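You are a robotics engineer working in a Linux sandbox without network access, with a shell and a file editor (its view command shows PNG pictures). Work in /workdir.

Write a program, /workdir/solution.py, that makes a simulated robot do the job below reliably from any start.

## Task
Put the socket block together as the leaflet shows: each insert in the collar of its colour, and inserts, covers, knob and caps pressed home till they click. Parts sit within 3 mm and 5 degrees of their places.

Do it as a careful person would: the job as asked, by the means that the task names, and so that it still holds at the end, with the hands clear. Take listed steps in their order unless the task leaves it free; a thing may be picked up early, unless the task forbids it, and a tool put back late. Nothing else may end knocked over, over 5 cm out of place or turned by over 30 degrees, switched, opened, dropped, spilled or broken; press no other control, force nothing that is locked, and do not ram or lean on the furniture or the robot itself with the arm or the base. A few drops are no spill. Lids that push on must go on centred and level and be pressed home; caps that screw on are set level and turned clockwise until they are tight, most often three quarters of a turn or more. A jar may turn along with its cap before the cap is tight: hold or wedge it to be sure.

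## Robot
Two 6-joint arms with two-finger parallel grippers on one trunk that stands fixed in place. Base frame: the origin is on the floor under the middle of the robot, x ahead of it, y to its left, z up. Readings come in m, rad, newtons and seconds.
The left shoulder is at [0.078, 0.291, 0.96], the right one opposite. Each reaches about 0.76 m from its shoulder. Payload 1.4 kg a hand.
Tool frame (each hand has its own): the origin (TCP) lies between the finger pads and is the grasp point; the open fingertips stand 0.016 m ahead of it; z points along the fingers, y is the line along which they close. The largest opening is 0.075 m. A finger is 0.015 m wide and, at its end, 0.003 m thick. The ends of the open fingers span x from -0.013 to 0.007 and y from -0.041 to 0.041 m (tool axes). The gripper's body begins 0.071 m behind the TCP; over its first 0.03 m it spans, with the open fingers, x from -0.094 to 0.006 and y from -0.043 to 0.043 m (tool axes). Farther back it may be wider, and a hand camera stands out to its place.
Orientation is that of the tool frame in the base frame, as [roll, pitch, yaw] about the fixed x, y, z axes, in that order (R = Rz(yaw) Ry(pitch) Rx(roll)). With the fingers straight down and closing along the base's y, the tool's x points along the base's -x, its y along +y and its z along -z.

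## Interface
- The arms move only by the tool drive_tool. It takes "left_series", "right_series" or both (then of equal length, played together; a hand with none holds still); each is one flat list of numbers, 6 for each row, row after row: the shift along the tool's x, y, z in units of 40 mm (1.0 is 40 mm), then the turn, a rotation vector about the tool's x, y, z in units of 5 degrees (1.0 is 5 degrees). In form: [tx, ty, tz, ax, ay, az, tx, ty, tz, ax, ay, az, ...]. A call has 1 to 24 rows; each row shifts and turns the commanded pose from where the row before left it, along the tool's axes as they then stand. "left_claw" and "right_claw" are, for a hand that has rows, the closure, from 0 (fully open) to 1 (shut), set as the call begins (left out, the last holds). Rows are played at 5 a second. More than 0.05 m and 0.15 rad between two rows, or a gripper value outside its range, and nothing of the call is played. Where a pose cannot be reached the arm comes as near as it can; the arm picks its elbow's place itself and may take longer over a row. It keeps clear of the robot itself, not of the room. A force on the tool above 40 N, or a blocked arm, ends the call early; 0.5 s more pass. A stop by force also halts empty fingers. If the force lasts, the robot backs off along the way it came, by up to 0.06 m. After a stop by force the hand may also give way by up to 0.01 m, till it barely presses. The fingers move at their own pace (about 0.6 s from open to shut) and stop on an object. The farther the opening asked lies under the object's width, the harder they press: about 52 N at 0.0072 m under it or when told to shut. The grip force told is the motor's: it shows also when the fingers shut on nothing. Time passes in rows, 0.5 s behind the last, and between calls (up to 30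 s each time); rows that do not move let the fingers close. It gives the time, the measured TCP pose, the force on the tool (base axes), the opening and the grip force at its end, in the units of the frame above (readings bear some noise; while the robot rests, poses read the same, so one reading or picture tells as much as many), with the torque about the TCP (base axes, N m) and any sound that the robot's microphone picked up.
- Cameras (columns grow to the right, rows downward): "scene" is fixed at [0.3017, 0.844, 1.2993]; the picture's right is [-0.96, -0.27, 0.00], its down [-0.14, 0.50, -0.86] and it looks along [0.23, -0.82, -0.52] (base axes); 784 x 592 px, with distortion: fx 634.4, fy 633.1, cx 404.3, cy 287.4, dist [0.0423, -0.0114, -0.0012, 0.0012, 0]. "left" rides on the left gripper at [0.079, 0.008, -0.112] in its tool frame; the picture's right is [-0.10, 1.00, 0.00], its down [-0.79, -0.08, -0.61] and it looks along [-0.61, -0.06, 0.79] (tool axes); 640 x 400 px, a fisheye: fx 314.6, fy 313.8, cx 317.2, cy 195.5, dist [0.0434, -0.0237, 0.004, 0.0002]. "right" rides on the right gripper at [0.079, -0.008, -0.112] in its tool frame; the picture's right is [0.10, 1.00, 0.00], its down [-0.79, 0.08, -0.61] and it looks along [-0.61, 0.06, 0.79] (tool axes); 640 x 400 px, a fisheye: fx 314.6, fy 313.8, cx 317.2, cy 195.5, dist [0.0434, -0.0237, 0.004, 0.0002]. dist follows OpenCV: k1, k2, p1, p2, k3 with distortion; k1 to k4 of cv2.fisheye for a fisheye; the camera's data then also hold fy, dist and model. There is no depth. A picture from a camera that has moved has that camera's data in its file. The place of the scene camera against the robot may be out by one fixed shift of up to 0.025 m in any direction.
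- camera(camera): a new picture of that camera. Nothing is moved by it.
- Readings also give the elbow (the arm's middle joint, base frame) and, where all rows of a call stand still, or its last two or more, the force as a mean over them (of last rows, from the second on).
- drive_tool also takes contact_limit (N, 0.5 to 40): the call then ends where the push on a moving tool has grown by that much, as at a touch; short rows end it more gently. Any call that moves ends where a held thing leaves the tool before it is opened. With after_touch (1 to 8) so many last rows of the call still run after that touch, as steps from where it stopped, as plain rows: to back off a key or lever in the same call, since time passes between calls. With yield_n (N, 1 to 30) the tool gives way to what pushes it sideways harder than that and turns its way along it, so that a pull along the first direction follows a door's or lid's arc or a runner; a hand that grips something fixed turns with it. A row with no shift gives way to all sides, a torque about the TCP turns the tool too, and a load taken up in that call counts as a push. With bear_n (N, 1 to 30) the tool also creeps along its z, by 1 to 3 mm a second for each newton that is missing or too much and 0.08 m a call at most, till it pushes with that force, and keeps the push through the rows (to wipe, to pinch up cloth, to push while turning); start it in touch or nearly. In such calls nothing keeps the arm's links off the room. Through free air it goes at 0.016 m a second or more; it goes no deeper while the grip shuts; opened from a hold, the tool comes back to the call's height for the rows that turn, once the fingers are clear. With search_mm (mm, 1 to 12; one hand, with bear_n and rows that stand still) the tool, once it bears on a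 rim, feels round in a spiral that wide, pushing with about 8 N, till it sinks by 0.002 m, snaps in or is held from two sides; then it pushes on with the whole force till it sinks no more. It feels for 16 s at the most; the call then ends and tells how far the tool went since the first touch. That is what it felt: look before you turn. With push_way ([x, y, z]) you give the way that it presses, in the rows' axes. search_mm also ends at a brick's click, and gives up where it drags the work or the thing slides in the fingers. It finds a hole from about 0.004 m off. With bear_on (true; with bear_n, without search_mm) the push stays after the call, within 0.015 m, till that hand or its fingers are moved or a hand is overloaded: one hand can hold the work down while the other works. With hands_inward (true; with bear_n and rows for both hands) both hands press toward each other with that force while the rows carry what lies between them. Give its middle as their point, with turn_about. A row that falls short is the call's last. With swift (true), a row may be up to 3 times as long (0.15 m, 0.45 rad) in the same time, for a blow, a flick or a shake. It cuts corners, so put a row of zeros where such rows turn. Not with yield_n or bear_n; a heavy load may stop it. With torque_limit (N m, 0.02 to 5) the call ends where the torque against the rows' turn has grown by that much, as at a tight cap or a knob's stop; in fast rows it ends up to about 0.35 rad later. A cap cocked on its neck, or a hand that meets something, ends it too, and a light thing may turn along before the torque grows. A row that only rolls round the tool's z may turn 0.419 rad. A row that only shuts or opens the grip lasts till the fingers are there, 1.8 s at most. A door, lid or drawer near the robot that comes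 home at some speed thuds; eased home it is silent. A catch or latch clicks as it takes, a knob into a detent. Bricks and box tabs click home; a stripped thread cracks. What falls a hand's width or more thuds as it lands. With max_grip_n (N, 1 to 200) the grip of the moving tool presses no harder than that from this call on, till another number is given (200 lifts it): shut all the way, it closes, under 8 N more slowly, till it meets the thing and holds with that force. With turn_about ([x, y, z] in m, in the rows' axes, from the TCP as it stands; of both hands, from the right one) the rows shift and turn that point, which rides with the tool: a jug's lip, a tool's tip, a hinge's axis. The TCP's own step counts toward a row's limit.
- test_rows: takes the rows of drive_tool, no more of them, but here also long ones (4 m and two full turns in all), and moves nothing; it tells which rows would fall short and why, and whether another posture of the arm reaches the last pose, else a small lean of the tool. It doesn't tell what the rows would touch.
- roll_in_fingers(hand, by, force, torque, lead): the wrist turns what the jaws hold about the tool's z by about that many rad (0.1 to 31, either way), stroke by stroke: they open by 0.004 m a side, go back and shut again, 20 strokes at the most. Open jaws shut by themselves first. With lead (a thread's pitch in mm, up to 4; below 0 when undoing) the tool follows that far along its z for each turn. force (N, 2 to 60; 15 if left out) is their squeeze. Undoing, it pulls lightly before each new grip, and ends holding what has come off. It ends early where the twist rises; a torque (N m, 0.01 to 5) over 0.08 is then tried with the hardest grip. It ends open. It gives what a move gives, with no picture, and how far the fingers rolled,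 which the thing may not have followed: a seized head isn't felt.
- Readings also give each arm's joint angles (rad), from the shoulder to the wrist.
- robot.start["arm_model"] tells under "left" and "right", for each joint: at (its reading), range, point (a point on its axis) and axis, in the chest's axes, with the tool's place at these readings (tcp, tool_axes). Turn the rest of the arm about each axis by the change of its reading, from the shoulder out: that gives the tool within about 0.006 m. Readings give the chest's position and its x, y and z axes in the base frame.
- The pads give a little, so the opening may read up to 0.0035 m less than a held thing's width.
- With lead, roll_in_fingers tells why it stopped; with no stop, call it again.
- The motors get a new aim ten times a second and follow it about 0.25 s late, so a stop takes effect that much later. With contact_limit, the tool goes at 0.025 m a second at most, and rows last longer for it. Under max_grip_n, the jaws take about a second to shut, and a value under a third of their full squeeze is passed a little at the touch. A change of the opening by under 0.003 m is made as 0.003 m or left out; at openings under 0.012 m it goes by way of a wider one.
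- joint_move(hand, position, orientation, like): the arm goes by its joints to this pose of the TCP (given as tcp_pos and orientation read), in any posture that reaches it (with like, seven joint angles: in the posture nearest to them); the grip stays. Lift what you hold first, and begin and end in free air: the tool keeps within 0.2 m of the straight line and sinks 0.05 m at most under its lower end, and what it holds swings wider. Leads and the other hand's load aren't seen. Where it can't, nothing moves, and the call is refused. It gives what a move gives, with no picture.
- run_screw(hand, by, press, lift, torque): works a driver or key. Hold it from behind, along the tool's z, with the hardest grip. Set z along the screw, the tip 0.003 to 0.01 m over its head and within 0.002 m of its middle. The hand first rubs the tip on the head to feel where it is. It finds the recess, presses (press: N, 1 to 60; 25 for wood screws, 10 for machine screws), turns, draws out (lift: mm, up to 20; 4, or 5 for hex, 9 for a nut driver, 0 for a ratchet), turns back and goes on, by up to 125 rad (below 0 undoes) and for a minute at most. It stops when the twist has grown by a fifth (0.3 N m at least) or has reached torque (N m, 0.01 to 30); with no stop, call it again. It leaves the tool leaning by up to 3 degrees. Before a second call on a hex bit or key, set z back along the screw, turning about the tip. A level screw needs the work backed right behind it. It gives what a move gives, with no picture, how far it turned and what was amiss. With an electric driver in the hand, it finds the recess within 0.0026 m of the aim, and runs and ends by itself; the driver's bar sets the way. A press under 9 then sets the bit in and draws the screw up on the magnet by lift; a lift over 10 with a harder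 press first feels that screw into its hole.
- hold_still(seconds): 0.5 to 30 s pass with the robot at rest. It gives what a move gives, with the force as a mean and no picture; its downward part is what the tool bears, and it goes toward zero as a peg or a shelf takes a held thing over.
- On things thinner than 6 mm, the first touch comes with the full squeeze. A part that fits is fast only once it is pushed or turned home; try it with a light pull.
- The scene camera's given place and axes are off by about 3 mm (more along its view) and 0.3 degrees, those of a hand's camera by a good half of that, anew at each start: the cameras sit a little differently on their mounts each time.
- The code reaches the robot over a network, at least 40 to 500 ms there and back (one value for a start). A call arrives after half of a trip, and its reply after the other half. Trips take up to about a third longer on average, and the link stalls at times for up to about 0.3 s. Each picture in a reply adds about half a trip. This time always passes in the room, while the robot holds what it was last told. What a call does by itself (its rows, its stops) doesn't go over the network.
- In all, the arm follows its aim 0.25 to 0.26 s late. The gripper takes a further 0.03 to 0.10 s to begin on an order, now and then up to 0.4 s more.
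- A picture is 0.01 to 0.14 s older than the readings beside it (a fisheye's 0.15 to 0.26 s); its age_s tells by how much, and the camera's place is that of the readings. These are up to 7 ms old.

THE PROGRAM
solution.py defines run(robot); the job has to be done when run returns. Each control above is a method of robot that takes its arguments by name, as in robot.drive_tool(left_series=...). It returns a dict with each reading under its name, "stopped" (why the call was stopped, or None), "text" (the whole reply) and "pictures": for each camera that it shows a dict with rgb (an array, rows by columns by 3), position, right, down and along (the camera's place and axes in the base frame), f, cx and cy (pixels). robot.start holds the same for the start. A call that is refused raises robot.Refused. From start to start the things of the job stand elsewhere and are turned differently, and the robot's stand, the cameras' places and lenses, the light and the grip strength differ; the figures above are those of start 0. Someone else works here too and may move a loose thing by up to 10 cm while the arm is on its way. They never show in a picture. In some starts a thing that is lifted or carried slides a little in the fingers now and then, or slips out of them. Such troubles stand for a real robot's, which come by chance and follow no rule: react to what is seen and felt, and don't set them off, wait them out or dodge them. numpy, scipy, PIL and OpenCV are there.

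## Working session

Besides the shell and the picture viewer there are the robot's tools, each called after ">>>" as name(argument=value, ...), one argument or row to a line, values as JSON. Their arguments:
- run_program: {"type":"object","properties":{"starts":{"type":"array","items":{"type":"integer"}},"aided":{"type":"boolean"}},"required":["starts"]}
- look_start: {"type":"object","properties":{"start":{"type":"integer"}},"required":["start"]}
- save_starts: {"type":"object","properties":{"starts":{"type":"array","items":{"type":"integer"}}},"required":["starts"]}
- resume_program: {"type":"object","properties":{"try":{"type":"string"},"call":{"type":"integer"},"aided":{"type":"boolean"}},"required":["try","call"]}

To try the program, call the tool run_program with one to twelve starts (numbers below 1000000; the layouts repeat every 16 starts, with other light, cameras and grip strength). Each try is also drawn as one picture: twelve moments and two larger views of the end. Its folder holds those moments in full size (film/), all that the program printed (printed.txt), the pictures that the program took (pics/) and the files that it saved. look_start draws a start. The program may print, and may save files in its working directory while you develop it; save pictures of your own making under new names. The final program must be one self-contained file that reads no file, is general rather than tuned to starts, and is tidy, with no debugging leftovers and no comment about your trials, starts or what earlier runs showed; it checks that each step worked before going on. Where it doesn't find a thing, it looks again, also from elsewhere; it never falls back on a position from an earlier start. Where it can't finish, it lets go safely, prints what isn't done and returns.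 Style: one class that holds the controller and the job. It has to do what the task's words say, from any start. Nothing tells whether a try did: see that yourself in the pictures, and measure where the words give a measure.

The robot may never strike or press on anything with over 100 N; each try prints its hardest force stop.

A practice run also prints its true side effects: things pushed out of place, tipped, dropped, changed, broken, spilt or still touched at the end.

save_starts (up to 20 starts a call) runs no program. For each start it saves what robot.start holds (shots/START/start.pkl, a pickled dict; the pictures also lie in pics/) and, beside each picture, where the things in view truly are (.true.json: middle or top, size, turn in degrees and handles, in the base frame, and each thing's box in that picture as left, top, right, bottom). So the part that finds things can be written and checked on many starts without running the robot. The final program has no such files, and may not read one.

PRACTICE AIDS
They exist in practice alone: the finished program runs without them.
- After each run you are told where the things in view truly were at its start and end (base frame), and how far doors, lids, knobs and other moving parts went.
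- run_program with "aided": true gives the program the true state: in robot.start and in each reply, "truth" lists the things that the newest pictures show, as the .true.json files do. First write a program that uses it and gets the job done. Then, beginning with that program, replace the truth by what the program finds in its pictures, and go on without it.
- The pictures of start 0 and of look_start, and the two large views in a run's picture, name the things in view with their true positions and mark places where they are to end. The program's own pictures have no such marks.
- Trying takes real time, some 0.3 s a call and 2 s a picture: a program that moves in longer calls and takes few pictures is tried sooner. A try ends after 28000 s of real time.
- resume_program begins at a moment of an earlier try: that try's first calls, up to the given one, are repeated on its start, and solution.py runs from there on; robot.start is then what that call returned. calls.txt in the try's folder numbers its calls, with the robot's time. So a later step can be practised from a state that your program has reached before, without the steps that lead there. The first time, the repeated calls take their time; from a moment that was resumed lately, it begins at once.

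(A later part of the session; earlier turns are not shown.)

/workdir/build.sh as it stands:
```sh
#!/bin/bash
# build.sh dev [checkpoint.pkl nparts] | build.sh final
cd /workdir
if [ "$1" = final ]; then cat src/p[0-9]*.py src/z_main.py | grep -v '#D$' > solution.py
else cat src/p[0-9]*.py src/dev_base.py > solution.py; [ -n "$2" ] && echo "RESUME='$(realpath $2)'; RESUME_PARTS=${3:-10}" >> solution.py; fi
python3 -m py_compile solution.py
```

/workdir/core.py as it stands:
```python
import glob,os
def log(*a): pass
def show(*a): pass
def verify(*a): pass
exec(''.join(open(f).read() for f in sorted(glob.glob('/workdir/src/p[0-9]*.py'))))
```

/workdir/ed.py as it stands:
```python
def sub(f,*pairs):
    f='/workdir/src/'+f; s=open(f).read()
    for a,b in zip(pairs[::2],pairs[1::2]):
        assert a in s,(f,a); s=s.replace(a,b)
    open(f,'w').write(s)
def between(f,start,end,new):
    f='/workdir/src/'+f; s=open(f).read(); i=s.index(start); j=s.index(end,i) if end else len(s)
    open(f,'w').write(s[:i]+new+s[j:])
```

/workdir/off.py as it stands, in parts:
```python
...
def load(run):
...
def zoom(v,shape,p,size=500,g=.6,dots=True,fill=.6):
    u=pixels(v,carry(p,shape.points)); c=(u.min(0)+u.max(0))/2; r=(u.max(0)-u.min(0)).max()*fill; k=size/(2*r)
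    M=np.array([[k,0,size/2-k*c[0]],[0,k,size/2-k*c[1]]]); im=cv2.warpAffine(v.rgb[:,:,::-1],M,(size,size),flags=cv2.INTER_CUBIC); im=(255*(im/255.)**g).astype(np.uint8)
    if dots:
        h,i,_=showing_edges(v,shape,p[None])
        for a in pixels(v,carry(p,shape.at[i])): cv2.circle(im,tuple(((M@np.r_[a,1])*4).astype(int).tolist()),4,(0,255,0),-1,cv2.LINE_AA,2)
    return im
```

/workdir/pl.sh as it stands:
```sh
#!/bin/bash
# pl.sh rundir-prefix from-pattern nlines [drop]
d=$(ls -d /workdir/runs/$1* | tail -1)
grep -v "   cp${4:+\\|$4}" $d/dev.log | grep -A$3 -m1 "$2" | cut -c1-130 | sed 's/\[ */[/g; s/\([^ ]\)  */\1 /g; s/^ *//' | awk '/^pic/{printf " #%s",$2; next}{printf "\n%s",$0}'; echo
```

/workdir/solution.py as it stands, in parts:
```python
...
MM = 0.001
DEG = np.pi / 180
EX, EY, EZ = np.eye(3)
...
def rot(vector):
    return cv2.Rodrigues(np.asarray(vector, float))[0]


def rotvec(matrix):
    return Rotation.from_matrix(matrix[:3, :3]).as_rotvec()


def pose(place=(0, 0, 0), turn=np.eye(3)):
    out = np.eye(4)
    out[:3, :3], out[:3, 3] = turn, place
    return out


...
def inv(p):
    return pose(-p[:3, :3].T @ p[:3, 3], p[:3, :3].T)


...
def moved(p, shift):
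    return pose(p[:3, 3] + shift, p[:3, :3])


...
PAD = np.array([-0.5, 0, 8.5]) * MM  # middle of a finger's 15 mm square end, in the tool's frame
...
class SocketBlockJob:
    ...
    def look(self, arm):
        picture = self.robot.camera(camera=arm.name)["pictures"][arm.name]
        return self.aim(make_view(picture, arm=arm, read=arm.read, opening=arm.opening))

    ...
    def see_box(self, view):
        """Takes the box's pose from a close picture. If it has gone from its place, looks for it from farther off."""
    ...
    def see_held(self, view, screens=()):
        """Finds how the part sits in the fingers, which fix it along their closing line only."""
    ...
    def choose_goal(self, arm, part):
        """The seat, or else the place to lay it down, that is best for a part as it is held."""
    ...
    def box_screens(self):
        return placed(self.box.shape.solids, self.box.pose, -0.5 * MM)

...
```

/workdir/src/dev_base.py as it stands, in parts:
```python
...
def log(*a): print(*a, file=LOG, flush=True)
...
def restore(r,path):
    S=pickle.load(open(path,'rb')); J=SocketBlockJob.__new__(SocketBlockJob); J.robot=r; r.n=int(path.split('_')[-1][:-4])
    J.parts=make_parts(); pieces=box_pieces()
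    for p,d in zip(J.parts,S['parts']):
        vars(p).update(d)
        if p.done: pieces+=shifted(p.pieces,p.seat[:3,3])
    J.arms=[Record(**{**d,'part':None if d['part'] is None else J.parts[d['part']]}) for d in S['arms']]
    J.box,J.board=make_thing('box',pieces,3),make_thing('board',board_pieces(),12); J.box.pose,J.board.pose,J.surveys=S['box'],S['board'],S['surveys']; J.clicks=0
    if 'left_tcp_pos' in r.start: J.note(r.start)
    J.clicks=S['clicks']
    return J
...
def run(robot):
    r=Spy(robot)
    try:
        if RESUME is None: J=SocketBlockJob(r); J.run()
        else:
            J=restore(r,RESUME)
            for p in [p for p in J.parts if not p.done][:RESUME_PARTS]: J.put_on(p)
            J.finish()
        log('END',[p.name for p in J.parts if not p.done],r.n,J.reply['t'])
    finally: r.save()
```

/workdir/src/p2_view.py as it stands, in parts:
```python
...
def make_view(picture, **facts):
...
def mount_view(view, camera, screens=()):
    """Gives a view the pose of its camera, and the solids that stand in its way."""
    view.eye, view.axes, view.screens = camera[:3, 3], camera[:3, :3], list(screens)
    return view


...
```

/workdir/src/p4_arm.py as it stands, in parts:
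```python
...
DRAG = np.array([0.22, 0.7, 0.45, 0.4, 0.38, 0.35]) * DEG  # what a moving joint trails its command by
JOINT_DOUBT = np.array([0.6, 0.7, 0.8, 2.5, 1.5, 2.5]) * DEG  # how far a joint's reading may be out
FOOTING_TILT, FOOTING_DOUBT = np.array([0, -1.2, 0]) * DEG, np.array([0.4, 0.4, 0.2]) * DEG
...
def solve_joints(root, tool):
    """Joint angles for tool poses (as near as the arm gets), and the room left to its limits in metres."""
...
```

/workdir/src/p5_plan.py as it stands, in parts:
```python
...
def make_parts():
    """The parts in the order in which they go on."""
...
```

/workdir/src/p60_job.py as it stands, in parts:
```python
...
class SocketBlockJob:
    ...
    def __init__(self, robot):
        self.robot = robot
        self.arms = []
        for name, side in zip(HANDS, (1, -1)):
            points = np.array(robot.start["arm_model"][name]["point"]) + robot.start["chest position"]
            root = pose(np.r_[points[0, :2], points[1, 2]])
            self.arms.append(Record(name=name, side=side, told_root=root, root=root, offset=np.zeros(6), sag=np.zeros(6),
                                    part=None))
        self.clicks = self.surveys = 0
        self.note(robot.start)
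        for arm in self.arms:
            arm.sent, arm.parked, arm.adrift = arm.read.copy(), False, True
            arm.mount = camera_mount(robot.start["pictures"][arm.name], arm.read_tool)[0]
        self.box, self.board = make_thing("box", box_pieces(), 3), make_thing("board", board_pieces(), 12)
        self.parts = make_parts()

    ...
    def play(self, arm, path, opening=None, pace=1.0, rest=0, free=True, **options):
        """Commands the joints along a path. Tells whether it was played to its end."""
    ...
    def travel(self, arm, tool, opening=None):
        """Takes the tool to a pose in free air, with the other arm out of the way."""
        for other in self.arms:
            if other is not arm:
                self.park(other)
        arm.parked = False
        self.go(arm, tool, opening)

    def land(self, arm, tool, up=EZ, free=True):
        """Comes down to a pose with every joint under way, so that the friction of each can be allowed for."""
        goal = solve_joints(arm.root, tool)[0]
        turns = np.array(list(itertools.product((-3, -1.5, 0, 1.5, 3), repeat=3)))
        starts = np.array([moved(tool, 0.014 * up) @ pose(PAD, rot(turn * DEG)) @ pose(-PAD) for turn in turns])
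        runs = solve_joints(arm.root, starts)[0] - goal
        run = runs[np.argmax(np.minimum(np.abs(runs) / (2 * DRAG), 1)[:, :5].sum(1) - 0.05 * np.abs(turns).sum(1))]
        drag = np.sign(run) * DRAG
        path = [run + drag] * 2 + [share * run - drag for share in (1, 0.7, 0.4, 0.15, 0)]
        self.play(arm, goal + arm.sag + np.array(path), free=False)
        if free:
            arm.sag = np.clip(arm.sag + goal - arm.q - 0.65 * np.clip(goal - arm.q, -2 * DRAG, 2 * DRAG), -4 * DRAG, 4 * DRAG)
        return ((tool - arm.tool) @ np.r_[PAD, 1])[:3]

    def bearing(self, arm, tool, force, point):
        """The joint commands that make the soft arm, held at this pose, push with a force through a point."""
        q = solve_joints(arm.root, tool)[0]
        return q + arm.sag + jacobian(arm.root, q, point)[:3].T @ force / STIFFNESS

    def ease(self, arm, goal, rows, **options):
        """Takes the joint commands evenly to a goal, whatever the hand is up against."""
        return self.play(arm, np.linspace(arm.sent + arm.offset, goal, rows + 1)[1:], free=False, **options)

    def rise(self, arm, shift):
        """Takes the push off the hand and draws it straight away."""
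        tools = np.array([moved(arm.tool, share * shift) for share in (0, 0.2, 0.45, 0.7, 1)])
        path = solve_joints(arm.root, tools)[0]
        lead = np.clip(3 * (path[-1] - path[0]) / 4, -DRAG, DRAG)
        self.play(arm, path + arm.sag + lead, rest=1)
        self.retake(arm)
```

```bash
cd /workdir; for s in 14 8 7; do ./pl.sh 025_start$s "PART frame" 62 'truth\|pic\|see part\|land' | cut -c1-100 | awk '/PART/{n++} n<2'; done
```

```text
PART frame 151
inspect 0.77 [2.1 -0.6 1.4] tilt 0
plan frame 0.01 0.07 0.36
arm left width 0.018000000000000002 lean 25 fitting True
closed 16.8 18.000000000000004
see held 0.83 [-0.6 -0.3 -0.8] [0.0 0.0 0.0]
goal seat 0.33 [567.1 127.3 803.5]
see held 0.84 [0.1 0.2 -0.1] [-0.2 -0.0 -0.1]
see box 0.81 [-0.3 0.0 -1.2] [-0.0 -0.1 -0.2]
see held 0.87 [-0.1 -0.1 0.1] [-0.0 -0.0 -0.0]
see box 0.84 [0.1 0.2 0.2] [0.1 0.1 0.1]
at [1.9 3.5 -2.0] [1.9 4.4 3.3] [-4.1 2.0 -0.4] [-5.9 1.7 -0.3]
at [2.1 4.4 -2.9] [2.0 5.3 2.0] [-3.7 1.9 -0.4] [-2.5 0.4 1.4]
at [-1.6 1.0 -4.3] [-1.7 1.7 0.6] [-4.1 1.8 -0.3] [7.4 -3.1 3.5]
at [-2.3 1.3 -4.1] [-2.3 1.7 -0.2] [-3.4 1.4 -0.1] [3.4 -2.8 4.7]
at [-2.7 0.5 -3.8] [-2.8 0.9 -1.9] [-0.2 1.1 -0.2] [3.7 -2.3 5.2]
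at [-1.6 0.1 -2.1] [-1.7 0.6 -0.8] [0.4 0.9 -0.3] [-1.1 0.0 3.0]
see box 0.83 [0.6 2.1 -0.2] [-0.1 0.0 0.3]
see held 0.87 [-0.5 -0.0 -0.8] [0.7 -0.3 -0.7]
seat off [0.7 0.4 4.4] [0.7 0.0 -0.4]
see held 0.86 [-0.0 0.0 0.2] [0.0 0.0 0.1]
see box 0.83 [-0.6 -2.2 0.3] [0.1 -0.1 -0.3]
at [-1.8 2.6 -1.5] [-1.6 3.7 3.6] [-4.0 -2.0 0.6] [-2.4 1.1 -0.4]
at [-2.9 3.7 -2.3] [-2.7 5.1 2.4] [-4.0 -1.8 0.7] [-2.9 0.3 1.7]
at [-0.2 2.2 -2.8] [-0.2 2.7 2.0] [-3.8 -1.8 0.2] [0.5 1.5 3.3]
at [-0.0 2.3 -1.2] [-0.2 1.7 0.9] [-3.7 -0.2 -0.4] [1.5 1.5 3.3]
at [-0.0 2.5 -1.2] [-0.2 1.8 -0.9] [-0.1 -0.2 -0.4] [3.6 0.9 4.8]
at [-1.1 3.0 -0.1] [-1.3 2.5 -0.1] [0.4 -0.1 -0.3] [0.9 0.2 3.1]
see box 0.84 [0.2 0.2 -0.3] [-0.1 0.0 -0.1]
see held 0.89 [0.0 -0.1 -0.0] [-0.1 -0.1 -0.0]
seat off [-1.0 2.3 4.2] [0.5 0.0 -0.2]
see held 0.87 [0.0 0.1 0.1] [0.0 0.0 0.0]
see box 0.83 [0.1 -0.2 0.5] [-0.0 -0.1 0.1]
at [2.6 4.9 -1.7] [2.4 6.1 3.4] [-3.9 2.0 -0.6] [-2.9 1.7 -0.1]
at [1.8 5.5 -2.5] [1.6 6.6 2.4] [-3.6 1.9 -0.6] [4.3 0.4 3.3]
at [-1.4 2.3 -3.4] [-1.5 3.2 2.0] [-4.0 2.1 -0.4] [7.2 -3.2 2.3]
at [-1.5 1.0 -3.2] [-1.6 1.6 0.3] [-4.2 1.0 -0.3] [3.1 -2.1 6.2]
at [-2.1 -0.2 -2.9] [-2.4 0.8 -1.4] [-0.4 0.7 -0.6] [2.7 -1.6 4.5]
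at [-0.9 0.1 -1.4] [-1.1 0.9 -0.6] [0.2 0.5 -0.5] [0.7 -0.8 2.4]
see box 0.84 [0.4 2.1 -0.4] [0.0 0.2 0.2]
see held 0.89 [-0.1 -0.1 -0.5] [0.4 -0.3 -0.2]
seat off [1.1 0.6 4.3] [0.6 0.0 -0.7]
TROUBLE it would not go in 195
goal stage 1.43 [533.6 358.0 763.3]
see held 0.85 [-0.0 -0.1 0.2] [0.1 0.1 0.1]
inspect 0.75 [0.5 0.9 -1.6] tilt 0
plan frame 0.03 0.09 0.38
arm left width 0.018000000000000002 lean 25 fitting True
closed 16.8 18.000000000000004
see held 0.81 [0.9 -0.2 1.2] [-0.2 0.0 -0.1]
goal seat 0.3 [567.7 129.5 802.5]
see held 0.84 [0.0 0.2 0.0] [-0.0 -0.1 0.0]
see box 0.79 [-0.4 -2.2 0.1] [0.0 -0.2 -0.3]
see held 0.85 [-0.1 -0.1 0.0] [-0.0 -0.0 -0.0]
see box 0.82 [-0.3 0.3 -0.1] [0.0 0.2 0.1]
at [1.8 3.1 -1.7] [1.6 4.4 3.3] [-3.8 2.0 -0.6] [-5.0 0.8 -0.4]
at [2.1 3.9 -2.3] [1.9 5.2 2.8] [-3.9 2.0 -0.6] [-1.8 0.7 2.5]
at [-2.5 0.4 -5.2] [-2.6 1.3 0.2] [-4.1 2.1 -0.4] [5.7 -3.3 3.6]
at [-2.1 0.7 -4.9] [-2.2 1.5 -0.5] [-3.6 1.6 -0.4] [3.6 -2.8 4.9]
at [-3.3 -1.9 -5.1] [-3.5 -1.1 -2.6] [-0.4 1.4 -0.5] [4.0 -2.3 5.6]
at [-1.5 -0.9 -3.4] [-1.6 -0.4 -1.5] [-0.1 1.1 -0.3] [-1.9 0.7 0.9]
see box 0.82 [0.6 1.5 0.1] [-0.0 0.1 0.2]
see held 0.88 [-0.7 -0.1 -1.1] [1.3 -1.6 -0.8]

PART frame 135
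inspect 0.83 [0.6 -1.0 0.7] tilt 0
plan frame 0.02 0.23 0.88
arm left width 0.018000000000000002 lean 45 fitting True
closed 16.8 18.000000000000004
see held 0.8 [-1.4 0.1 -0.5] [-0.1 -0.1 -0.1]
goal seat 0.67 [573.1 -30.0 803.1]
see held 0.76 [-0.2 0.0 0.2] [0.0 0.0 0.0]
see box 0.83 [2.4 -7.2 -0.4] [-0.6 -0.4 -0.1]
see held 0.78 [0.4 0.1 -0.4] [-0.2 -0.1 -0.2]
see box 0.82 [1.9 2.0 -0.4] [-0.0 -0.1 0.2]
at [3.5 6.1 -0.8] [3.3 7.2 3.4] [-3.4 1.6 -0.6] [2.8 -3.0 -0.6]
at [3.9 4.8 -2.2] [3.8 5.7 1.9] [-3.7 1.4 -0.5] [-3.0 1.7 0.2]
at [2.4 2.1 -3.7] [2.2 3.0 0.5] [-3.8 1.5 -0.5] [3.5 -2.7 3.0]
at [0.5 0.7 -3.1] [0.4 1.5 -0.0] [-3.4 0.9 -0.4] [2.4 -2.4 4.7]
at [1.4 -3.3 -2.6] [1.1 -1.9 -1.5] [-0.3 0.6 -0.8] [5.1 -4.0 5.2]
at [0.9 -1.7 -1.1] [0.6 -0.6 -0.7] [0.2 0.3 -0.6] [-2.1 2.3 3.3]
see box 0.85 [-1.9 -1.4 -0.2] [0.0 -0.0 -0.3]
see held 0.79 [-0.3 -0.1 -0.3] [0.4 0.7 -0.1]
seat off [-0.5 1.3 3.9] [-0.5 -0.1 -0.5]
see held 0.77 [0.0 0.0 0.1] [-0.2 0.1 -0.1]
see box 0.81 [1.3 1.6 0.5] [-0.0 0.0 0.3]
at [-1.3 4.8 -0.9] [-1.1 6.2 3.7] [-3.4 -1.9 0.7] [2.8 -3.2 -0.3]
at [-1.2 4.7 -1.7] [-1.0 5.8 2.5] [-3.3 -1.6 0.6] [1.7 -0.2 0.6]
at [4.5 -2.6 -4.2] [4.2 -3.5 -0.1] [-4.4 -1.2 -0.6] [2.0 0.1 1.5]
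at [3.8 -3.0 -4.5] [3.6 -3.7 -1.9] [-4.4 -0.3 -0.5] [-0.8 4.0 2.1]
at [3.8 -2.8 -2.1] [3.6 -3.8 -2.2] [-0.4 0.2 -0.6] [2.5 -1.4 5.2]
at [1.1 -0.6 -1.3] [1.0 -0.9 -1.6] [-0.0 0.2 -0.2] [-1.5 1.0 3.1]
see box 0.84 [-0.4 -0.9 -0.2] [0.0 -0.1 -0.1]
see held 0.83 [0.1 -0.0 -0.0] [-0.1 -0.8 0.3]
seat off [0.1 -0.4 2.6] [0.6 0.4 -0.2]
see held 0.77 [0.1 -0.0 0.0] [-0.0 -0.1 0.0]
see box 0.81 [0.5 0.6 0.3] [-0.0 0.1 0.1]
at [3.7 5.5 -0.1] [3.5 6.6 4.2] [-3.6 1.6 -0.6] [5.8 -4.1 -0.6]
at [5.0 4.7 -2.3] [4.8 5.8 1.8] [-3.6 1.5 -0.5] [-3.7 2.4 0.9]
at [4.1 1.5 -2.8] [3.9 2.6 1.1] [-3.7 1.3 -0.6] [5.6 -4.5 3.2]
at [1.0 -0.1 -3.1] [0.8 0.7 -0.1] [-3.4 0.9 -0.4] [3.1 -2.7 5.3]
at [0.6 -2.3 -3.4] [0.4 -1.5 -2.0] [-0.4 0.7 -0.5] [2.0 -2.8 6.8]
at [1.7 -2.1 -1.4] [1.4 -1.2 -0.7] [-0.0 0.4 -0.5] [0.0 0.6 1.9]
see box 0.85 [-2.0 -2.1 -0.4] [0.1 -0.0 -0.2]
see held 0.82 [-0.4 0.1 -0.2] [0.4 -0.0 -0.2]
seat off [-0.6 1.0 4.2] [0.0 -0.1 -0.4]
TROUBLE it would not go in 178
goal stage 2.12 [498.9 184.4 761.3]
see held 0.78 [0.1 0.0 0.3] [0.0 0.3 0.0]
inspect 0.82 [1.1 -0.1 -3.3] tilt 1
plan frame 0.04 0.26 0.92
arm left width 0.018000000000000002 lean 45 fitting True
closed 16.8 18.000000000000004
see held 0.78 [-0.3 0.1 -0.5] [0.3 0.1 -0.0]
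goal seat 0.7 [574.7 -36.9 802.3]
see held 0.75 [-0.0 -0.0 0.1] [0.1 -0.0 0.1]
see box 0.83 [1.0 0.6 0.3] [-0.0 -0.1 0.1]
see held 0.77 [0.2 0.1 -0.3] [-0.1 -0.0 -0.1]
see box 0.83 [1.7 2.2 0.8] [-0.0 -0.2 0.1]
at [3.2 4.2 -1.7] [3.0 5.2 2.5] [-3.7 1.5 -0.5] [-0.6 -0.3 -0.9]
at [4.1 3.0 -2.3] [3.8 4.2 1.8] [-3.7 1.5 -0.7] [2.9 -2.2 3.4]
at [2.3 -2.3 -3.6] [2.0 -1.0 0.9] [-4.2 1.6 -0.7] [2.8 -2.8 2.6]
at [-0.7 -3.7 -7.6] [-0.9 -2.8 -4.0] [-4.5 1.0 -0.4] [3.3 -3.2 3.6]
at [0.7 -4.7 -4.7] [0.4 -3.7 -3.9] [-0.7 0.3 -0.6] [4.4 -3.2 4.6]
at [0.2 -2.5 -3.3] [0.0 -1.8 -3.0] [-0.4 0.1 -0.4] [0.8 -0.9 1.9]
see box 0.84 [-0.9 -0.9 -0.8] [-0.0 0.2 -0.2]
see held 0.83 [-0.7 -0.0 -0.2] [0.6 -1.6 -0.6]

PART frame 136
inspect 0.86 [2.2 -2.2 0.4] tilt 0
plan frame 0.01 0.09 0.38
arm left width 0.018000000000000002 lean 25 fitting True
closed 16.8 18.000000000000004
see held 0.79 [-3.4 -0.2 1.0] [-0.3 0.0 -0.3]
goal seat 0.31 [526.3 46.2 802.9]
see held 0.83 [0.1 0.3 -0.1] [-0.0 -0.0 0.0]
see box 0.87 [1.1 -8.4 -1.3] [-0.4 0.0 -0.2]
see held 0.86 [-0.0 0.0 -0.1] [0.1 0.1 0.1]
see box 0.83 [0.3 -0.3 1.2] [-0.0 -0.3 -0.0]
at [2.3 3.6 -1.7] [2.0 5.1 3.4] [-3.7 2.1 -0.8] [4.4 -1.3 -0.4]
at [2.3 2.6 -3.4] [2.1 4.0 2.2] [-4.0 2.3 -0.7] [-2.9 2.1 1.4]
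at [-0.0 -1.0 -4.5] [-0.2 0.3 1.1] [-4.4 2.2 -0.6] [3.1 -1.9 2.3]
at [0.1 -0.4 -4.0] [0.1 0.1 -0.5] [-3.9 1.0 -0.2] [3.2 -3.0 4.7]
at [-1.5 -3.9 -3.9] [-1.9 -2.3 -2.1] [-0.6 0.9 -0.9] [4.0 -3.3 4.9]
at [-1.2 -2.0 -2.9] [-1.4 -1.0 -1.6] [-0.1 0.7 -0.6] [1.3 -0.1 1.0]
see box 0.84 [0.5 1.3 -0.8] [0.0 0.2 0.1]
see held 0.85 [-0.1 0.0 -0.8] [0.6 -0.9 -0.2]
seat off [-0.1 -1.8 3.9] [0.9 0.0 -0.8]
see held 0.87 [-0.0 -0.0 0.2] [0.1 0.1 0.1]
see box 0.85 [-0.1 -0.2 0.6] [0.0 -0.1 -0.0]
at [-2.8 4.7 -1.7] [-2.5 6.4 3.1] [-3.7 -1.8 0.9] [4.1 -1.8 -0.3]
at [-3.0 4.6 -2.6] [-2.7 6.0 2.1] [-3.6 -1.8 0.7] [3.2 -1.5 2.3]
at [1.0 1.1 -2.9] [0.9 1.3 2.0] [-4.1 -1.8 0.0] [1.7 0.3 3.8]
at [1.9 -1.9 -4.6] [1.8 -2.4 -2.0] [-4.3 -0.4 -0.3] [0.6 0.5 2.2]
at [2.3 -1.7 -3.7] [2.1 -2.2 -2.6] [-0.9 -0.4 -0.3] [3.2 0.9 5.7]
at [0.3 -0.6 -2.6] [0.3 -0.6 -2.4] [-0.2 -0.0 -0.0] [-1.0 0.1 3.1]
see box 0.86 [-0.4 -0.4 -0.9] [0.1 0.2 -0.0]
see held 0.86 [0.0 -0.0 -0.0] [-0.1 -0.1 0.1]
seat off [-0.3 -0.4 2.5] [0.1 0.1 0.0]
press left 15 0.15
see box 0.61 [0.3 0.7 0.5] [-0.2 0.0 0.1]
see box 0.61 [0.3 0.7 0.5] [-0.2 0.0 0.1]
seat off [-0.2 0.0 -0.0] [0.3 -0.0 -0.0]
```

```bash
cd /workdir; cat off.py; ./pl.sh 025_start7 "PART cap" 75 'see part\|land' | cut -c1-100
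```

```text
from core import *
import pickle,sys,time
np.set_printoptions(precision=2,suppress=True,linewidth=200)
def load(run):
    st,sh=pickle.load(open(run+'/shots.pkl','rb'))
    roots={}
    for n in HANDS:
        p=np.array(st['arm_model'][n]['point'])+st['chest position']; roots[n]=pose(np.r_[p[0,:2],p[1,2]])
    out=[]
    for s in sh:
        h=s['hand']; p=dict(s['pic']); p['rgb']=cv2.imdecode(p['rgb'],1); r=s['read']
        T=pose(r[h+'_tcp_pos'],Rotation.from_euler('xyz',r[h+'_orientation']).as_matrix())
        out.append(Record(hand=h,pic=p,tool=T,q=solve_joints(roots[h],T)[0],root=roots[h],cam=camera_pose(p),opening=r[h+'_grip_width'],tag=s['tag'],truth=s['truth'],read=r,n=s['n'],extra=s.get('extra')))
    return st,out
def view_of(s,off=np.zeros(6)):
    T=chain(s.root,s.q+off)[0]
    return make_view(s.pic,T@inv(s.tool)@s.cam,placed(hand_screens(s.opening),T))
def draw(view,shape,p,im,col=(0,255,0),k=1,screens=()):
    h,i,_=showing_edges(view,shape,p[None],screens)
    for u in pixels(view,carry(p,shape.at[i])): cv2.circle(im,(int((u[0]+.5)*k*4-2),int((u[1]+.5)*k*4-2)),3,col,-1,cv2.LINE_AA,2)
def big(view,k=1): return cv2.resize(view.rgb[:,:,::-1],None,fx=k,fy=k,interpolation=cv2.INTER_CUBIC)
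from devlib import sheet
def shot(S,n):
    s=[s for s in S if s.n==n][0]; e=s.extra[-1]; T=e['tool'][HANDS.index(s.hand)]
    return make_view(s.pic,e['cam'],placed(hand_screens(s.opening),T)),e['poses'],T
def zoom(v,shape,p,size=500,g=.6,dots=True,fill=.6):
    u=pixels(v,carry(p,shape.points)); c=(u.min(0)+u.max(0))/2; r=(u.max(0)-u.min(0)).max()*fill; k=size/(2*r)
    M=np.array([[k,0,size/2-k*c[0]],[0,k,size/2-k*c[1]]]); im=cv2.warpAffine(v.rgb[:,:,::-1],M,(size,size),flags=cv2.INTER_CUBIC); im=(255*(im/255.)**g).astype(np.uint8)
    if dots:
        h,i,_=showing_edges(v,shape,p[None])
        for a in pixels(v,carry(p,shape.at[i])): cv2.circle(im,tuple(((M@np.r_[a,1])*4).astype(int).tolist()),4,(0,255,0),-1,cv2.LINE_AA,2)
    return im

PART cap 339 #341
inspect 0.71 [-0.7 6.5 -2.0] tilt 0
truth [2.3 2.5 -1.8] tilt 0 0 yaw -22
plan cap 0.03 0.08 0.27
arm left width 0.0235 lean 25 fitting True #344
truth [2.8 -3.0 0.6] tilt 0 0 yaw -24 #346
truth [3.3 -2.6 1.0] tilt 0 0 yaw -24
closed 20.0 23.5
wide held 0.57 0.57
see held 0.57 [-0.9 -0.0 3.4] [-0.0 -0.6 0.0] #351
truth [5.6 -3.6 0.4] tilt 0 0 yaw -24
goal seat 0.11 [537.4 173.7 795.5]
see held 0.65 [-0.4 -0.1 0.9] [-0.0 1.7 0.0] #353
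truth [5.5 -7.4 -0.9] tilt 2 1 yaw -84
see box 0.68 [1.1 -6.1 -1.0] [-0.3 -0.3 -0.1] #353
see held 0.64 [0.1 -0.1 -0.1] [-0.0 -0.4 0.0] #355
truth [5.6 -7.0 -1.7] tilt 1 1 yaw -85
see box 0.7 [0.7 1.0 -0.3] [0.2 0.1 0.1] #355
at [-0.2 -0.6 -2.4] [-0.2 -0.5 -1.0] [-9.0 0.1 0.0] [-5.7 0.5 -0.4]
at [0.5 -0.4 -3.5] [0.5 -0.3 -2.3] [-8.7 0.1 -0.1] [3.8 -0.8 4.1]
at [-0.4 3.2 -3.2] [-0.4 3.3 -1.9] [-8.5 0.1 -0.1] [-6.6 1.0 1.3]
at [-0.2 3.2 -3.4] [-0.2 3.3 -2.1] [-8.4 0.1 0.0] [1.6 -2.3 5.4]
at [1.4 3.9 -2.6] [1.4 3.9 -2.7] [0.4 -0.5 -0.1] [2.4 0.2 5.0]
at [1.6 3.7 -2.6] [1.6 3.7 -2.7] [0.7 -0.7 -0.1] [1.7 -0.6 4.1]
see box 0.69 [-0.9 -1.2 -0.4] [0.1 -0.2 -0.1] #362
see held 0.62 [-1.9 -0.1 2.5] [-0.0 -1.2 0.0] #362
truth [6.6 -10.6 -2.6] tilt 2 2 yaw -85
seat off [2.8 6.0 6.1] [1.2 -1.8 -0.0]
see held 0.65 [0.9 -0.1 -1.0] [-0.0 1.2 0.0] #365
truth [6.0 -8.3 -2.5] tilt 1 1 yaw -85
see box 0.69 [0.4 1.3 0.4] [-0.1 0.3 -0.0] #365
at [-0.4 -1.4 -2.0] [-0.3 -1.3 -0.7] [-8.9 0.0 0.1] [-5.0 0.0 0.1]
at [-0.4 -1.4 -4.2] [-0.4 -1.3 -2.8] [-9.0 0.4 0.1] [1.6 -1.6 2.7]
at [-0.8 15.8 -3.5] [-0.8 15.9 -2.7] [-5.6 0.4 -0.1] [-6.5 0.5 1.7]
at [-0.9 15.6 -3.4] [-0.9 15.7 -2.5] [-5.8 0.5 -0.3] [-0.6 -0.1 1.0]
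at [0.6 16.2 -2.5] [0.6 16.2 -3.0] [2.8 -0.3 -0.2] [3.5 -1.4 2.9]
at [0.8 13.8 -2.7] [0.8 13.8 -3.2] [2.8 -0.5 -0.1] [3.6 -0.5 3.2]
see box 0.73 [-1.0 -2.1 -0.1] [-0.1 0.0 -0.2] #372
see held 0.61 [1.5 -0.1 -2.4] [-0.0 -0.2 0.0] #372
truth [4.8 -8.0 -0.3] tilt 3 3 yaw -85
seat off [-3.4 12.9 8.5] [2.9 -0.5 0.1]
see held 0.66 [-1.3 -0.0 2.2] [-0.0 0.2 0.0] #375
truth [5.6 -8.6 -2.3] tilt 1 0 yaw -85
see box 0.7 [1.2 2.0 -0.0] [0.1 -0.2 0.2] #375
at [-0.1 -1.1 -2.0] [-0.1 -1.0 -0.7] [-8.9 -0.1 0.3] [-4.0 1.0 -1.2]
at [-0.2 -1.6 -3.6] [-0.2 -1.5 -2.3] [-8.9 -0.1 0.3] [1.8 -0.9 1.3]
at [-0.9 5.0 -3.7] [-0.9 5.0 -2.6] [-8.0 0.0 0.2] [-6.3 1.0 1.5]
at [-0.5 8.3 -3.5] [-0.5 8.4 -2.4] [-7.2 0.0 -0.0] [-1.0 -0.1 2.5]
at [1.0 9.6 -3.0] [1.0 9.6 -3.2] [1.5 -0.6 -0.1] [3.7 -1.1 3.8]
at [1.2 9.0 -2.9] [1.2 9.0 -3.2] [1.8 -0.7 0.0] [2.8 -0.5 3.3]
see box 0.72 [-1.2 -1.8 0.0] [-0.1 0.2 -0.3] #382
wide held 0.57 0.57
see held 0.57 [1.6 -0.1 -2.5] [-0.0 -0.1 0.0] #382
truth [4.0 -7.9 -0.4] tilt 2 3 yaw -85
seat off [-2.9 7.9 8.5] [2.0 -0.7 0.3]
TROUBLE it would not go in 383
goal stage 1.32 [357.2 101.3 752.0]
see held 0.65 [-0.4 -0.0 0.6] [-0.0 0.2 0.0]
```

```bash
cd /workdir; cat core.py | head -20; cat > t36.py <<'E'
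from off import *
import glob
st,S=load(glob.glob('runs/025_start7')[0])
parts=make_parts(); cap=parts[-1]
ims=[]
for n in (346,353,355,362,372,382):
    s=[s for s in S if s.n==n][0]
    e=[e for e in s.extra if len(e['dots'][0])<200][-1]
    p=dict(s.pic); v=mount_view(make_view(p),e['cam'])
    ims.append(zoom(v,cap.shape,e['poses'][0],400,0.5,True,1.3))
cv2.imwrite('v/s.png',np.vstack([np.hstack(ims[:3]),np.hstack(ims[3:])]))
E
python3 t36.py
```

```text
import glob,os
def log(*a): pass
def show(*a): pass
def verify(*a): pass
exec(''.join(open(f).read() for f in sorted(glob.glob('/workdir/src/p[0-9]*.py'))))
```

View /workdir/v/s.png

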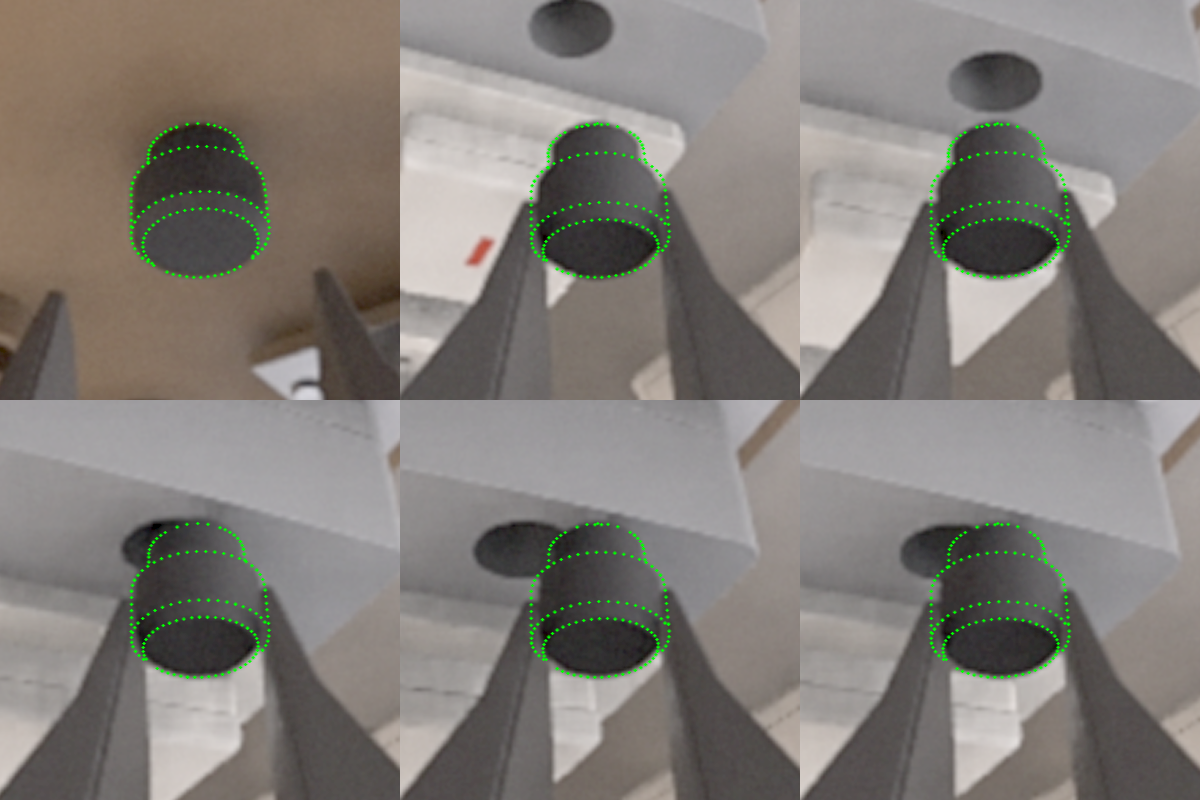

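```bash
cd /workdir; rm -rf /tmp/src_bak2; cp -r src /tmp/src_bak2; cat > /tmp/e.py <<'E'
from ed import *
sub('p60_job.py','''offset=np.zeros(6), sag=np.zeros(6),
                                    part=None))''','''offset=np.zeros(6), sag=np.zeros(6),
                                    way=np.zeros(6), part=None))''')
between('p60_job.py','    def land(','    def bearing(','''    def land(self, arm, tool, up=EZ, free=True):
        """Comes down to a pose with every joint under way, so that the friction of each can be allowed for. The joints
        keep to the ways they last landed in, where they can, so that their backlash is the same as in the last picture."""
        goal = solve_joints(arm.root, tool)[0]
        turns = np.array(list(itertools.product((-3, -1.5, 0, 1.5, 3), repeat=3)))
        starts = np.array([moved(tool, 0.014 * up) @ pose(PAD, rot(turn * DEG)) @ pose(-PAD) for turn in turns])
        runs = goal - solve_joints(arm.root, starts)[0]
        shares = np.clip(runs / (2 * DRAG + BACKLASH), -1, 1)
        run = runs[np.argmax((np.abs(shares) + shares * arm.way) @ [2, 1, 1, 1, 1, 0.3] - 0.05 * np.abs(turns).sum(1))]
        arm.way, drag = np.sign(run), np.sign(run) * DRAG
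        path = [-run - drag] * 2 + [drag - share * run for share in (1, 0.7, 0.4, 0.15, 0)]
        self.play(arm, goal + arm.sag + np.array(path), free=False)
        log('      way', arm.way, np.degrees(run), np.degrees(goal - arm.q))  #D
        if free:
            arm.sag = np.clip(arm.sag + goal - arm.q - 0.4 * np.clip(goal - arm.q, -2 * DRAG, 2 * DRAG), -4 * DRAG, 4 * DRAG)
        return ((tool - arm.tool) @ np.r_[PAD, 1])[:3]

    def glide(self, arm, tools, force, point):
        """Leads the hand through poses while it bears lightly on something, allowing for friction and backlash."""
        path = np.array([self.bearing(arm, tool, force, point) for tool in tools])
        ways = np.tanh(np.gradient(path, axis=0) / (0.03 * DEG))
        self.play(arm, path + ways * DRAG + (ways - arm.way) * BACKLASH / 2, free=False)

''')
sub('p4_arm.py','JOINT_DOUBT =','BACKLASH = np.array([0.3, 0, 0, 0, 0, 0]) * DEG\nJOINT_DOUBT =')
sub('dev_base.py',"    J.box,J.board=make","    for a in J.arms: vars(a).setdefault('way',np.zeros(6))\n    J.box,J.board=make",
"            for p in [p for","            if 'experiment' in globals(): return experiment(J)\n            for p in [p for")
E
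PYTHONPATH=. python3 /tmp/e.py
cat > x1.py <<'E'
def experiment(J):
    arm=next(a for a in J.arms if a.part); part=arm.part; seat,goal=J.choose_goal(arm,part); joint=part.joint
    def above(h,d=np.zeros(3)): return J.box.pose@seat@pose(d+(0,0,joint.entry+h))@inv(arm.hold)
    def tell(*a):
        p=inv(J.box.pose@seat@pose((0,0,joint.entry)))@arm.tool@arm.hold; log('   X',*a,p[:3,3]*1000,np.degrees(rotvec(p)),arm.force)
    J.travel(arm,above(.03)); v=J.look(arm); J.see_held(v); J.see_box(v)
    for mode,d in [('A',(0,0))]*3+[('A',(1.5,0)),('A',(0,1.5)),('A',(0,-1.5)),('S',(9,0))]+[('B',d) for d in ((3,0),(-3,0),(0,3),(0,-3),(2.5,2.5),(-2.5,-2.5))]:
        d=np.r_[d,0]*MM
        J.land(arm,above(.016)); v=J.look(arm); J.see_held(v); J.see_box(v)
        up=J.box.pose[:3,2]; mouth=(J.box.pose@seat@pose((0,0,joint.entry)))[:3,3]
        log('   X trial',mode,d*1000)
        J.land(arm,above(-2*MM,d),up,free=False); tell('landed')
        if mode=='A':
            J.ease(arm,J.bearing(arm,above(0,d),-3*up,mouth),3); tell('pushed')
        else:
            a=np.arange(48)*np.pi/6; r=np.interp(np.arange(48),[0,3,34,47],[0,2.5,6.5,0])*MM
            tools=[above(0,d+k*np.array([np.cos(b),np.sin(b),0])) for b,k in zip(a,r)]
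            if mode=='S':
                path=np.array([J.bearing(arm,t,-1.2*up,mouth) for t in tools]); ways=np.tanh(np.gradient(path,axis=0)/(0.03*DEG)); path=path+ways*DRAG+(ways-arm.way)*BACKLASH/2
                for k in range(0,48,3): J.play(arm,path[k:k+3],free=False); tell(k,r[k+2]*1000*np.array([np.cos(a[k+2]),np.sin(a[k+2])]))
            else: J.glide(arm,tools,-1.2*up,mouth); tell('stirred')
        v=J.look(arm); J.see_box(v); J.see_held(v,J.box_screens()); tell('seen')
        J.rise(arm,.025*EZ)
E
./build.sh dev runs/025_start14/cp_421.pkl; cat x1.py >> solution.py; ls runs | tail -5
```

```text
024_start31
025_start14
025_start6
025_start7
025_start8
```

>>> resume_program(
  try="025_start14",
  call=421,
)

```text
start 14: the program ran to its end; ended at 1123 s after 101 calls; force stops 0; side effects: sb knob is still touched; picture: runs/026_start14/film.png
truly, at the start (base frame, m): wall box middle [0.566, 0.128, 0.777], turned -97.0 degrees; cover frame middle [0.532, 0.357, 0.765], turned -7.0 degrees; switch insert middle [0.49, 0.239, 0.773], turned -97.0 degrees; socket insert middle [0.598, -0.08, 0.773], turned 40.0 degrees; timer insert middle [0.369, 0.07, 0.773], turned -151.0 degrees; switch cover middle [0.357, 0.173, 0.76], turned -177.0 degrees; socket cover middle [0.378, 0.271, 0.762], turned -89.0 degrees; timer cover middle [0.446, -0.003, 0.764], turned -30.0 degrees; timer knob middle [0.393, -0.072, 0.76], turned 45.0 degrees; blanking cap middle [0.46, -0.111, 0.751], turned -67.0 degrees; blanking cap middle [0.45, 0.127, 0.763], turned 152.0 degrees; brown parts board middle [0.494, 0.153, 0.751], turned -97.0 degrees; tart middle [0.566, 0.483, 0.754], turned 147.0 degrees
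truly, at the end (base frame, m): wall box middle [0.565, 0.129, 0.777], turned -97.0 degrees; cover frame middle [0.565, 0.128, 0.802], turned -97.0 degrees; socket insert middle [0.565, 0.128, 0.792], turned 83.0 degrees; switch cover middle [0.574, 0.199, 0.814], turned -97.0 degrees; socket cover middle [0.565, 0.128, 0.817], turned -97.0 degrees; timer cover middle [0.556, 0.058, 0.818], turned 83.0 degrees; timer knob middle [0.556, 0.059, 0.851], turned 5.0 degrees; blanking cap middle [0.46, -0.111, 0.751], turned -67.0 degrees; blanking cap middle [0.45, 0.127, 0.763], turned 152.0 degrees; brown parts board middle [0.494, 0.153, 0.751], turned -97.0 degrees; socket block leaflet middle [0.845, 0.045, 0.873], turned -82.0 degrees; tart middle [0.566, 0.483, 0.754], turned 147.0 degrees; tart middle [0.65, 0.482, 0.754], turned -99.0 degrees
truly, parts that move: pizza box left front ear turns from 90 (shut) to 0 (open) degrees: -0 at the start, -0 to -0 on the way, -0 at the end
```

```bash
cd /workdir; grep 'X\|way' runs/026_start14/dev.log | cut -c1-120 | sed 's/\[ */[/g; s/\([^ ]\)  */\1 /g; s/^ *//; s/\.0 / /g' | awk '/way/{n++; if(n>8) next} {print}'
```

```text
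way [1 1 -1 1 -1 1.0] [0.9 2.7 -2.2 1.5 -3.2 1.0] [0.1 -0.2 0.6 -0.6 -0.2 0.2]
X trial A [0 0 0.0]
way [1 1 -1 1 -1 1.0] [0.9 2.7 -2.2 1.6 -3.2 1.0] [0 -0 0.7 -0.5 -0.1 0.1]
X landed [0.6 1.6 1.1] [0.2 -0.1 0.1] [-3.3 0.7 0.9]
X pushed [0.8 1.1 0.2] [0.2 0.2 -0.0] [-4.1 0.7 2.4]
X seen [0.6 1.7 1.0] [0.5 -0 -0.0] [-4.1 0.7 2.4]
way [1 1 -1 1 -1 1.0] [0.9 2.7 -2.1 1.5 -3.2 1.0] [0 -0.5 0.8 -0.5 -0 0.1]
X trial A [0 0 0.0]
way [1 1 -1 1 -1 1.0] [0.9 2.7 -2.3 1.6 -3.2 1.0] [-0 0.2 -0.3 0 0 0.1]
X landed [-0.5 -1.1 -2.2] [-0.1 -0 0.1] [-4.9 0.9 -0.1]
X pushed [-0.8 -2 -4.6] [-0.3 0.2 0.0] [1.2 -0.5 1.4]
X seen [-1 -1.3 -4.4] [-0.1 0 0.2] [1.2 -0.5 1.4]
way [1 1 -1 1 -1 1.0] [0.9 2.7 -2.1 1.5 -3.2 1.0] [-0.1 0.2 -0.3 0.4 0.1 0.2]
X trial A [0 0 0.0]
way [1 1 -1 1 -1 1.0] [0.9 2.7 -2.3 1.6 -3.2 1.0] [0.1 0.3 -0.2 -0.1 -0.3 0.2]
X landed [-0.1 -0.6 -0.2] [0.1 0.1 0.3] [-3.9 1.3 0.2]
X pushed [-1.1 -2.2 -4.3] [-0.6 0.4 -0.0] [-0.1 0.1 0.4]
X seen [-0.9 -1.6 -4.1] [-0.3 0.2 -0.1] [-0.1 0.1 0.4]
way [1 1 -1 1 -1 1.0] [0.9 2.7 -2.1 1.5 -3.2 1.0] [-0.1 0.2 -0.3 0.3 -0.2 0.1]
X trial A [1.5 0 0.0]
way [1 1 -1 1 -1 1.0] [0.9 2.7 -2.3 1.6 -3.2 1.0] [-0.1 0.5 -0.3 0.1 0.4 -0.1]
X landed [2.1 -0.4 1.0] [0.2 -0.4 -0.2] [-3.4 1.4 -0.2]
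X pushed [3 -0.8 0.4] [0 -0.2 -0.2] [-0.3 0.5 4.0]
X seen [1.7 -0.3 1.0] [0.2 -0.3 -0.3] [-0.3 0.5 4.0]
X trial A [0 1.5 0.0]
X landed [0.8 2.2 0.9] [0.2 -0 0.0] [-2.2 0.6 1.2]
X pushed [1 2 0.5] [0.2 0.1 -0.0] [0.7 -1.2 3.6]
X seen [1.4 2 1.3] [0.5 -0.2 -0.2] [0.7 -1.2 3.6]
X trial A [0 -1.5 0.0]
X landed [-0.5 -0.8 -0.6] [0 -0.2 0.0] [-2.9 1 -0.3]
X pushed [0.2 -2.5 -4.0] [-0.3 -0.1 -0.2] [2.9 -1.4 1.1]
X seen [-0.9 -1.4 -4.4] [-0 -0.2 -0.2] [2.9 -1.4 1.1]
X trial S [9 0 0.0]
X landed [9.1 0.7 1.1] [0.2 0 -0.1] [-2.9 0.9 0.7]
X 0 [0.8 1.4] [9.2 0.7 0.9] [-0.3 0.2 -0.1] [-2.4 1.1 2.5]
X 3 [-2.4 1.4] [8.4 1.1 1.8] [0.1 0 -0.0] [1.7 -1.4 2.0]
X 6 [-1.6 -2.7] [11.4 0 2.2] [0.8 -0.2 -0.2] [4.7 -2.4 2.4]
X 9 [3.1 -1.8] [12.1 -1.1 1.1] [0.4 0.4 -0.2] [-2.7 2.3 0.3]
X 12 [2 3.4] [9.5 0.4 0.9] [-0.3 0.6 0.0] [-4.1 1.9 1.7]
X 15 [-3.7 2.2] [8.1 2 2.0] [0.2 -0.4 -0.3] [3.1 -2.6 2.9]
X 18 [-2.3 -4.1] [11 1 2.3] [1.1 -0.5 -0.3] [5.2 -1.7 1.1]
X 21 [4.4 -2.5] [12.4 -2.4 1.2] [0.1 0.4 -0.2] [2.1 0.1 1.4]
X 24 [2.7 4.7] [10 1.6 0.9] [-0.6 0.6 0.0] [-5.1 1.4 0.8]
X 27 [-5.1 2.9] [9.3 3.5 2.0] [0.1 -0.7 -0.7] [3 -3.5 1.3]
X 30 [-3.1 -5.4] [11.8 1.4 2.2] [1.5 -0.8 -0.5] [3.8 -1.3 1.8]
X 33 [5.2 -3.0] [12.8 -3.6 0.7] [-0.1 0.6 -0.2] [-4.3 2.8 0.7]
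X 36 [2.3 3.9] [10.1 0.2 1.8] [-0.8 0.1 -0.3] [0.6 -0.7 -0.3]
X 39 [-2.6 1.5] [10.5 1.9 2.2] [0.3 -0.2 -0.2] [2.9 -1.8 1.7]
X 42 [-0.8 -1.3] [12.5 0.4 1.1] [0.4 -0.3 -0.2] [-4.3 2.4 1.4]
X 45 [0 -0.0] [10 1 1.2] [0.4 -0.3 -0.2] [-2.9 1.5 0.3]
X seen [10.1 1.1 1.4] [0.9 -0.5 -0.3] [-2.9 1.5 0.3]
X trial B [3 0 0.0]
X landed [4.3 1.7 0.8] [0.3 -0.2 0.1] [-3.8 1.8 0.1]
X stirred [3.8 1.9 1.0] [0.5 -0.1 -0.0] [-0.2 1.1 1.1]
X seen [3.9 2.2 1.2] [1 -0.4 -0.1] [-0.2 1.1 1.1]
X trial B [-3 0 0.0]
X landed [-1.7 -0.2 -0.7] [0.2 0.1 0.1] [-3.7 1.9 0.8]
X stirred [-1.5 -1.4 -4.6] [-0.5 -0.1 -0.1] [-5.1 2 -0.5]
X seen [-1 -1.4 -4.6] [-0.4 -0.3 -0.3] [-5.1 2 -0.5]
X trial B [0 3 0.0]
X landed [1.2 3.7 0.7] [0.2 0 0.1] [-4.1 0.8 0.7]
X stirred [-0.7 3.5 0.5] [-0 -0.1 -0.1] [-3.5 0.9 1.0]
X seen [-0.2 3.9 1.1] [0 0 -0.0] [-3.5 0.9 1.0]
X trial B [0 -3 0.0]
X landed [1 -2.5 -0.3] [0.4 -0.3 -0.0] [-2 2.1 0.6]
X stirred [-0.6 -1.6 -6.9] [0.1 0 -0.1] [-3.3 -0.1 -0.7]
X seen [-0.8 -1.1 -6.7] [0.4 -0.2 -0.1] [-3.3 -0.1 -0.7]
X trial B [2.5 2.5 0.0]
X landed [3.5 3.8 0.9] [0.2 -0.4 -0.2] [-4 1.4 0.2]
X stirred [3.2 3.6 0.4] [0 -0.2 -0.3] [-3.5 1.7 1.6]
X seen [3.1 3.4 1.4] [0.4 -0.5 -0.4] [-3.5 1.7 1.6]
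X trial B [-2.5 -2.5 0.0]
X landed [-1.4 -1.4 -0.9] [0.2 0.1 -0.1] [1.2 -1.4 0.6]
X stirred [-1.5 -1.7 -5.4] [0 -0.1 -0.3] [-2.3 0.8 -0.7]
X seen [-1 -1.3 -5.3] [0.3 -0.3 -0.4] [-2.3 0.8 -0.7]
```

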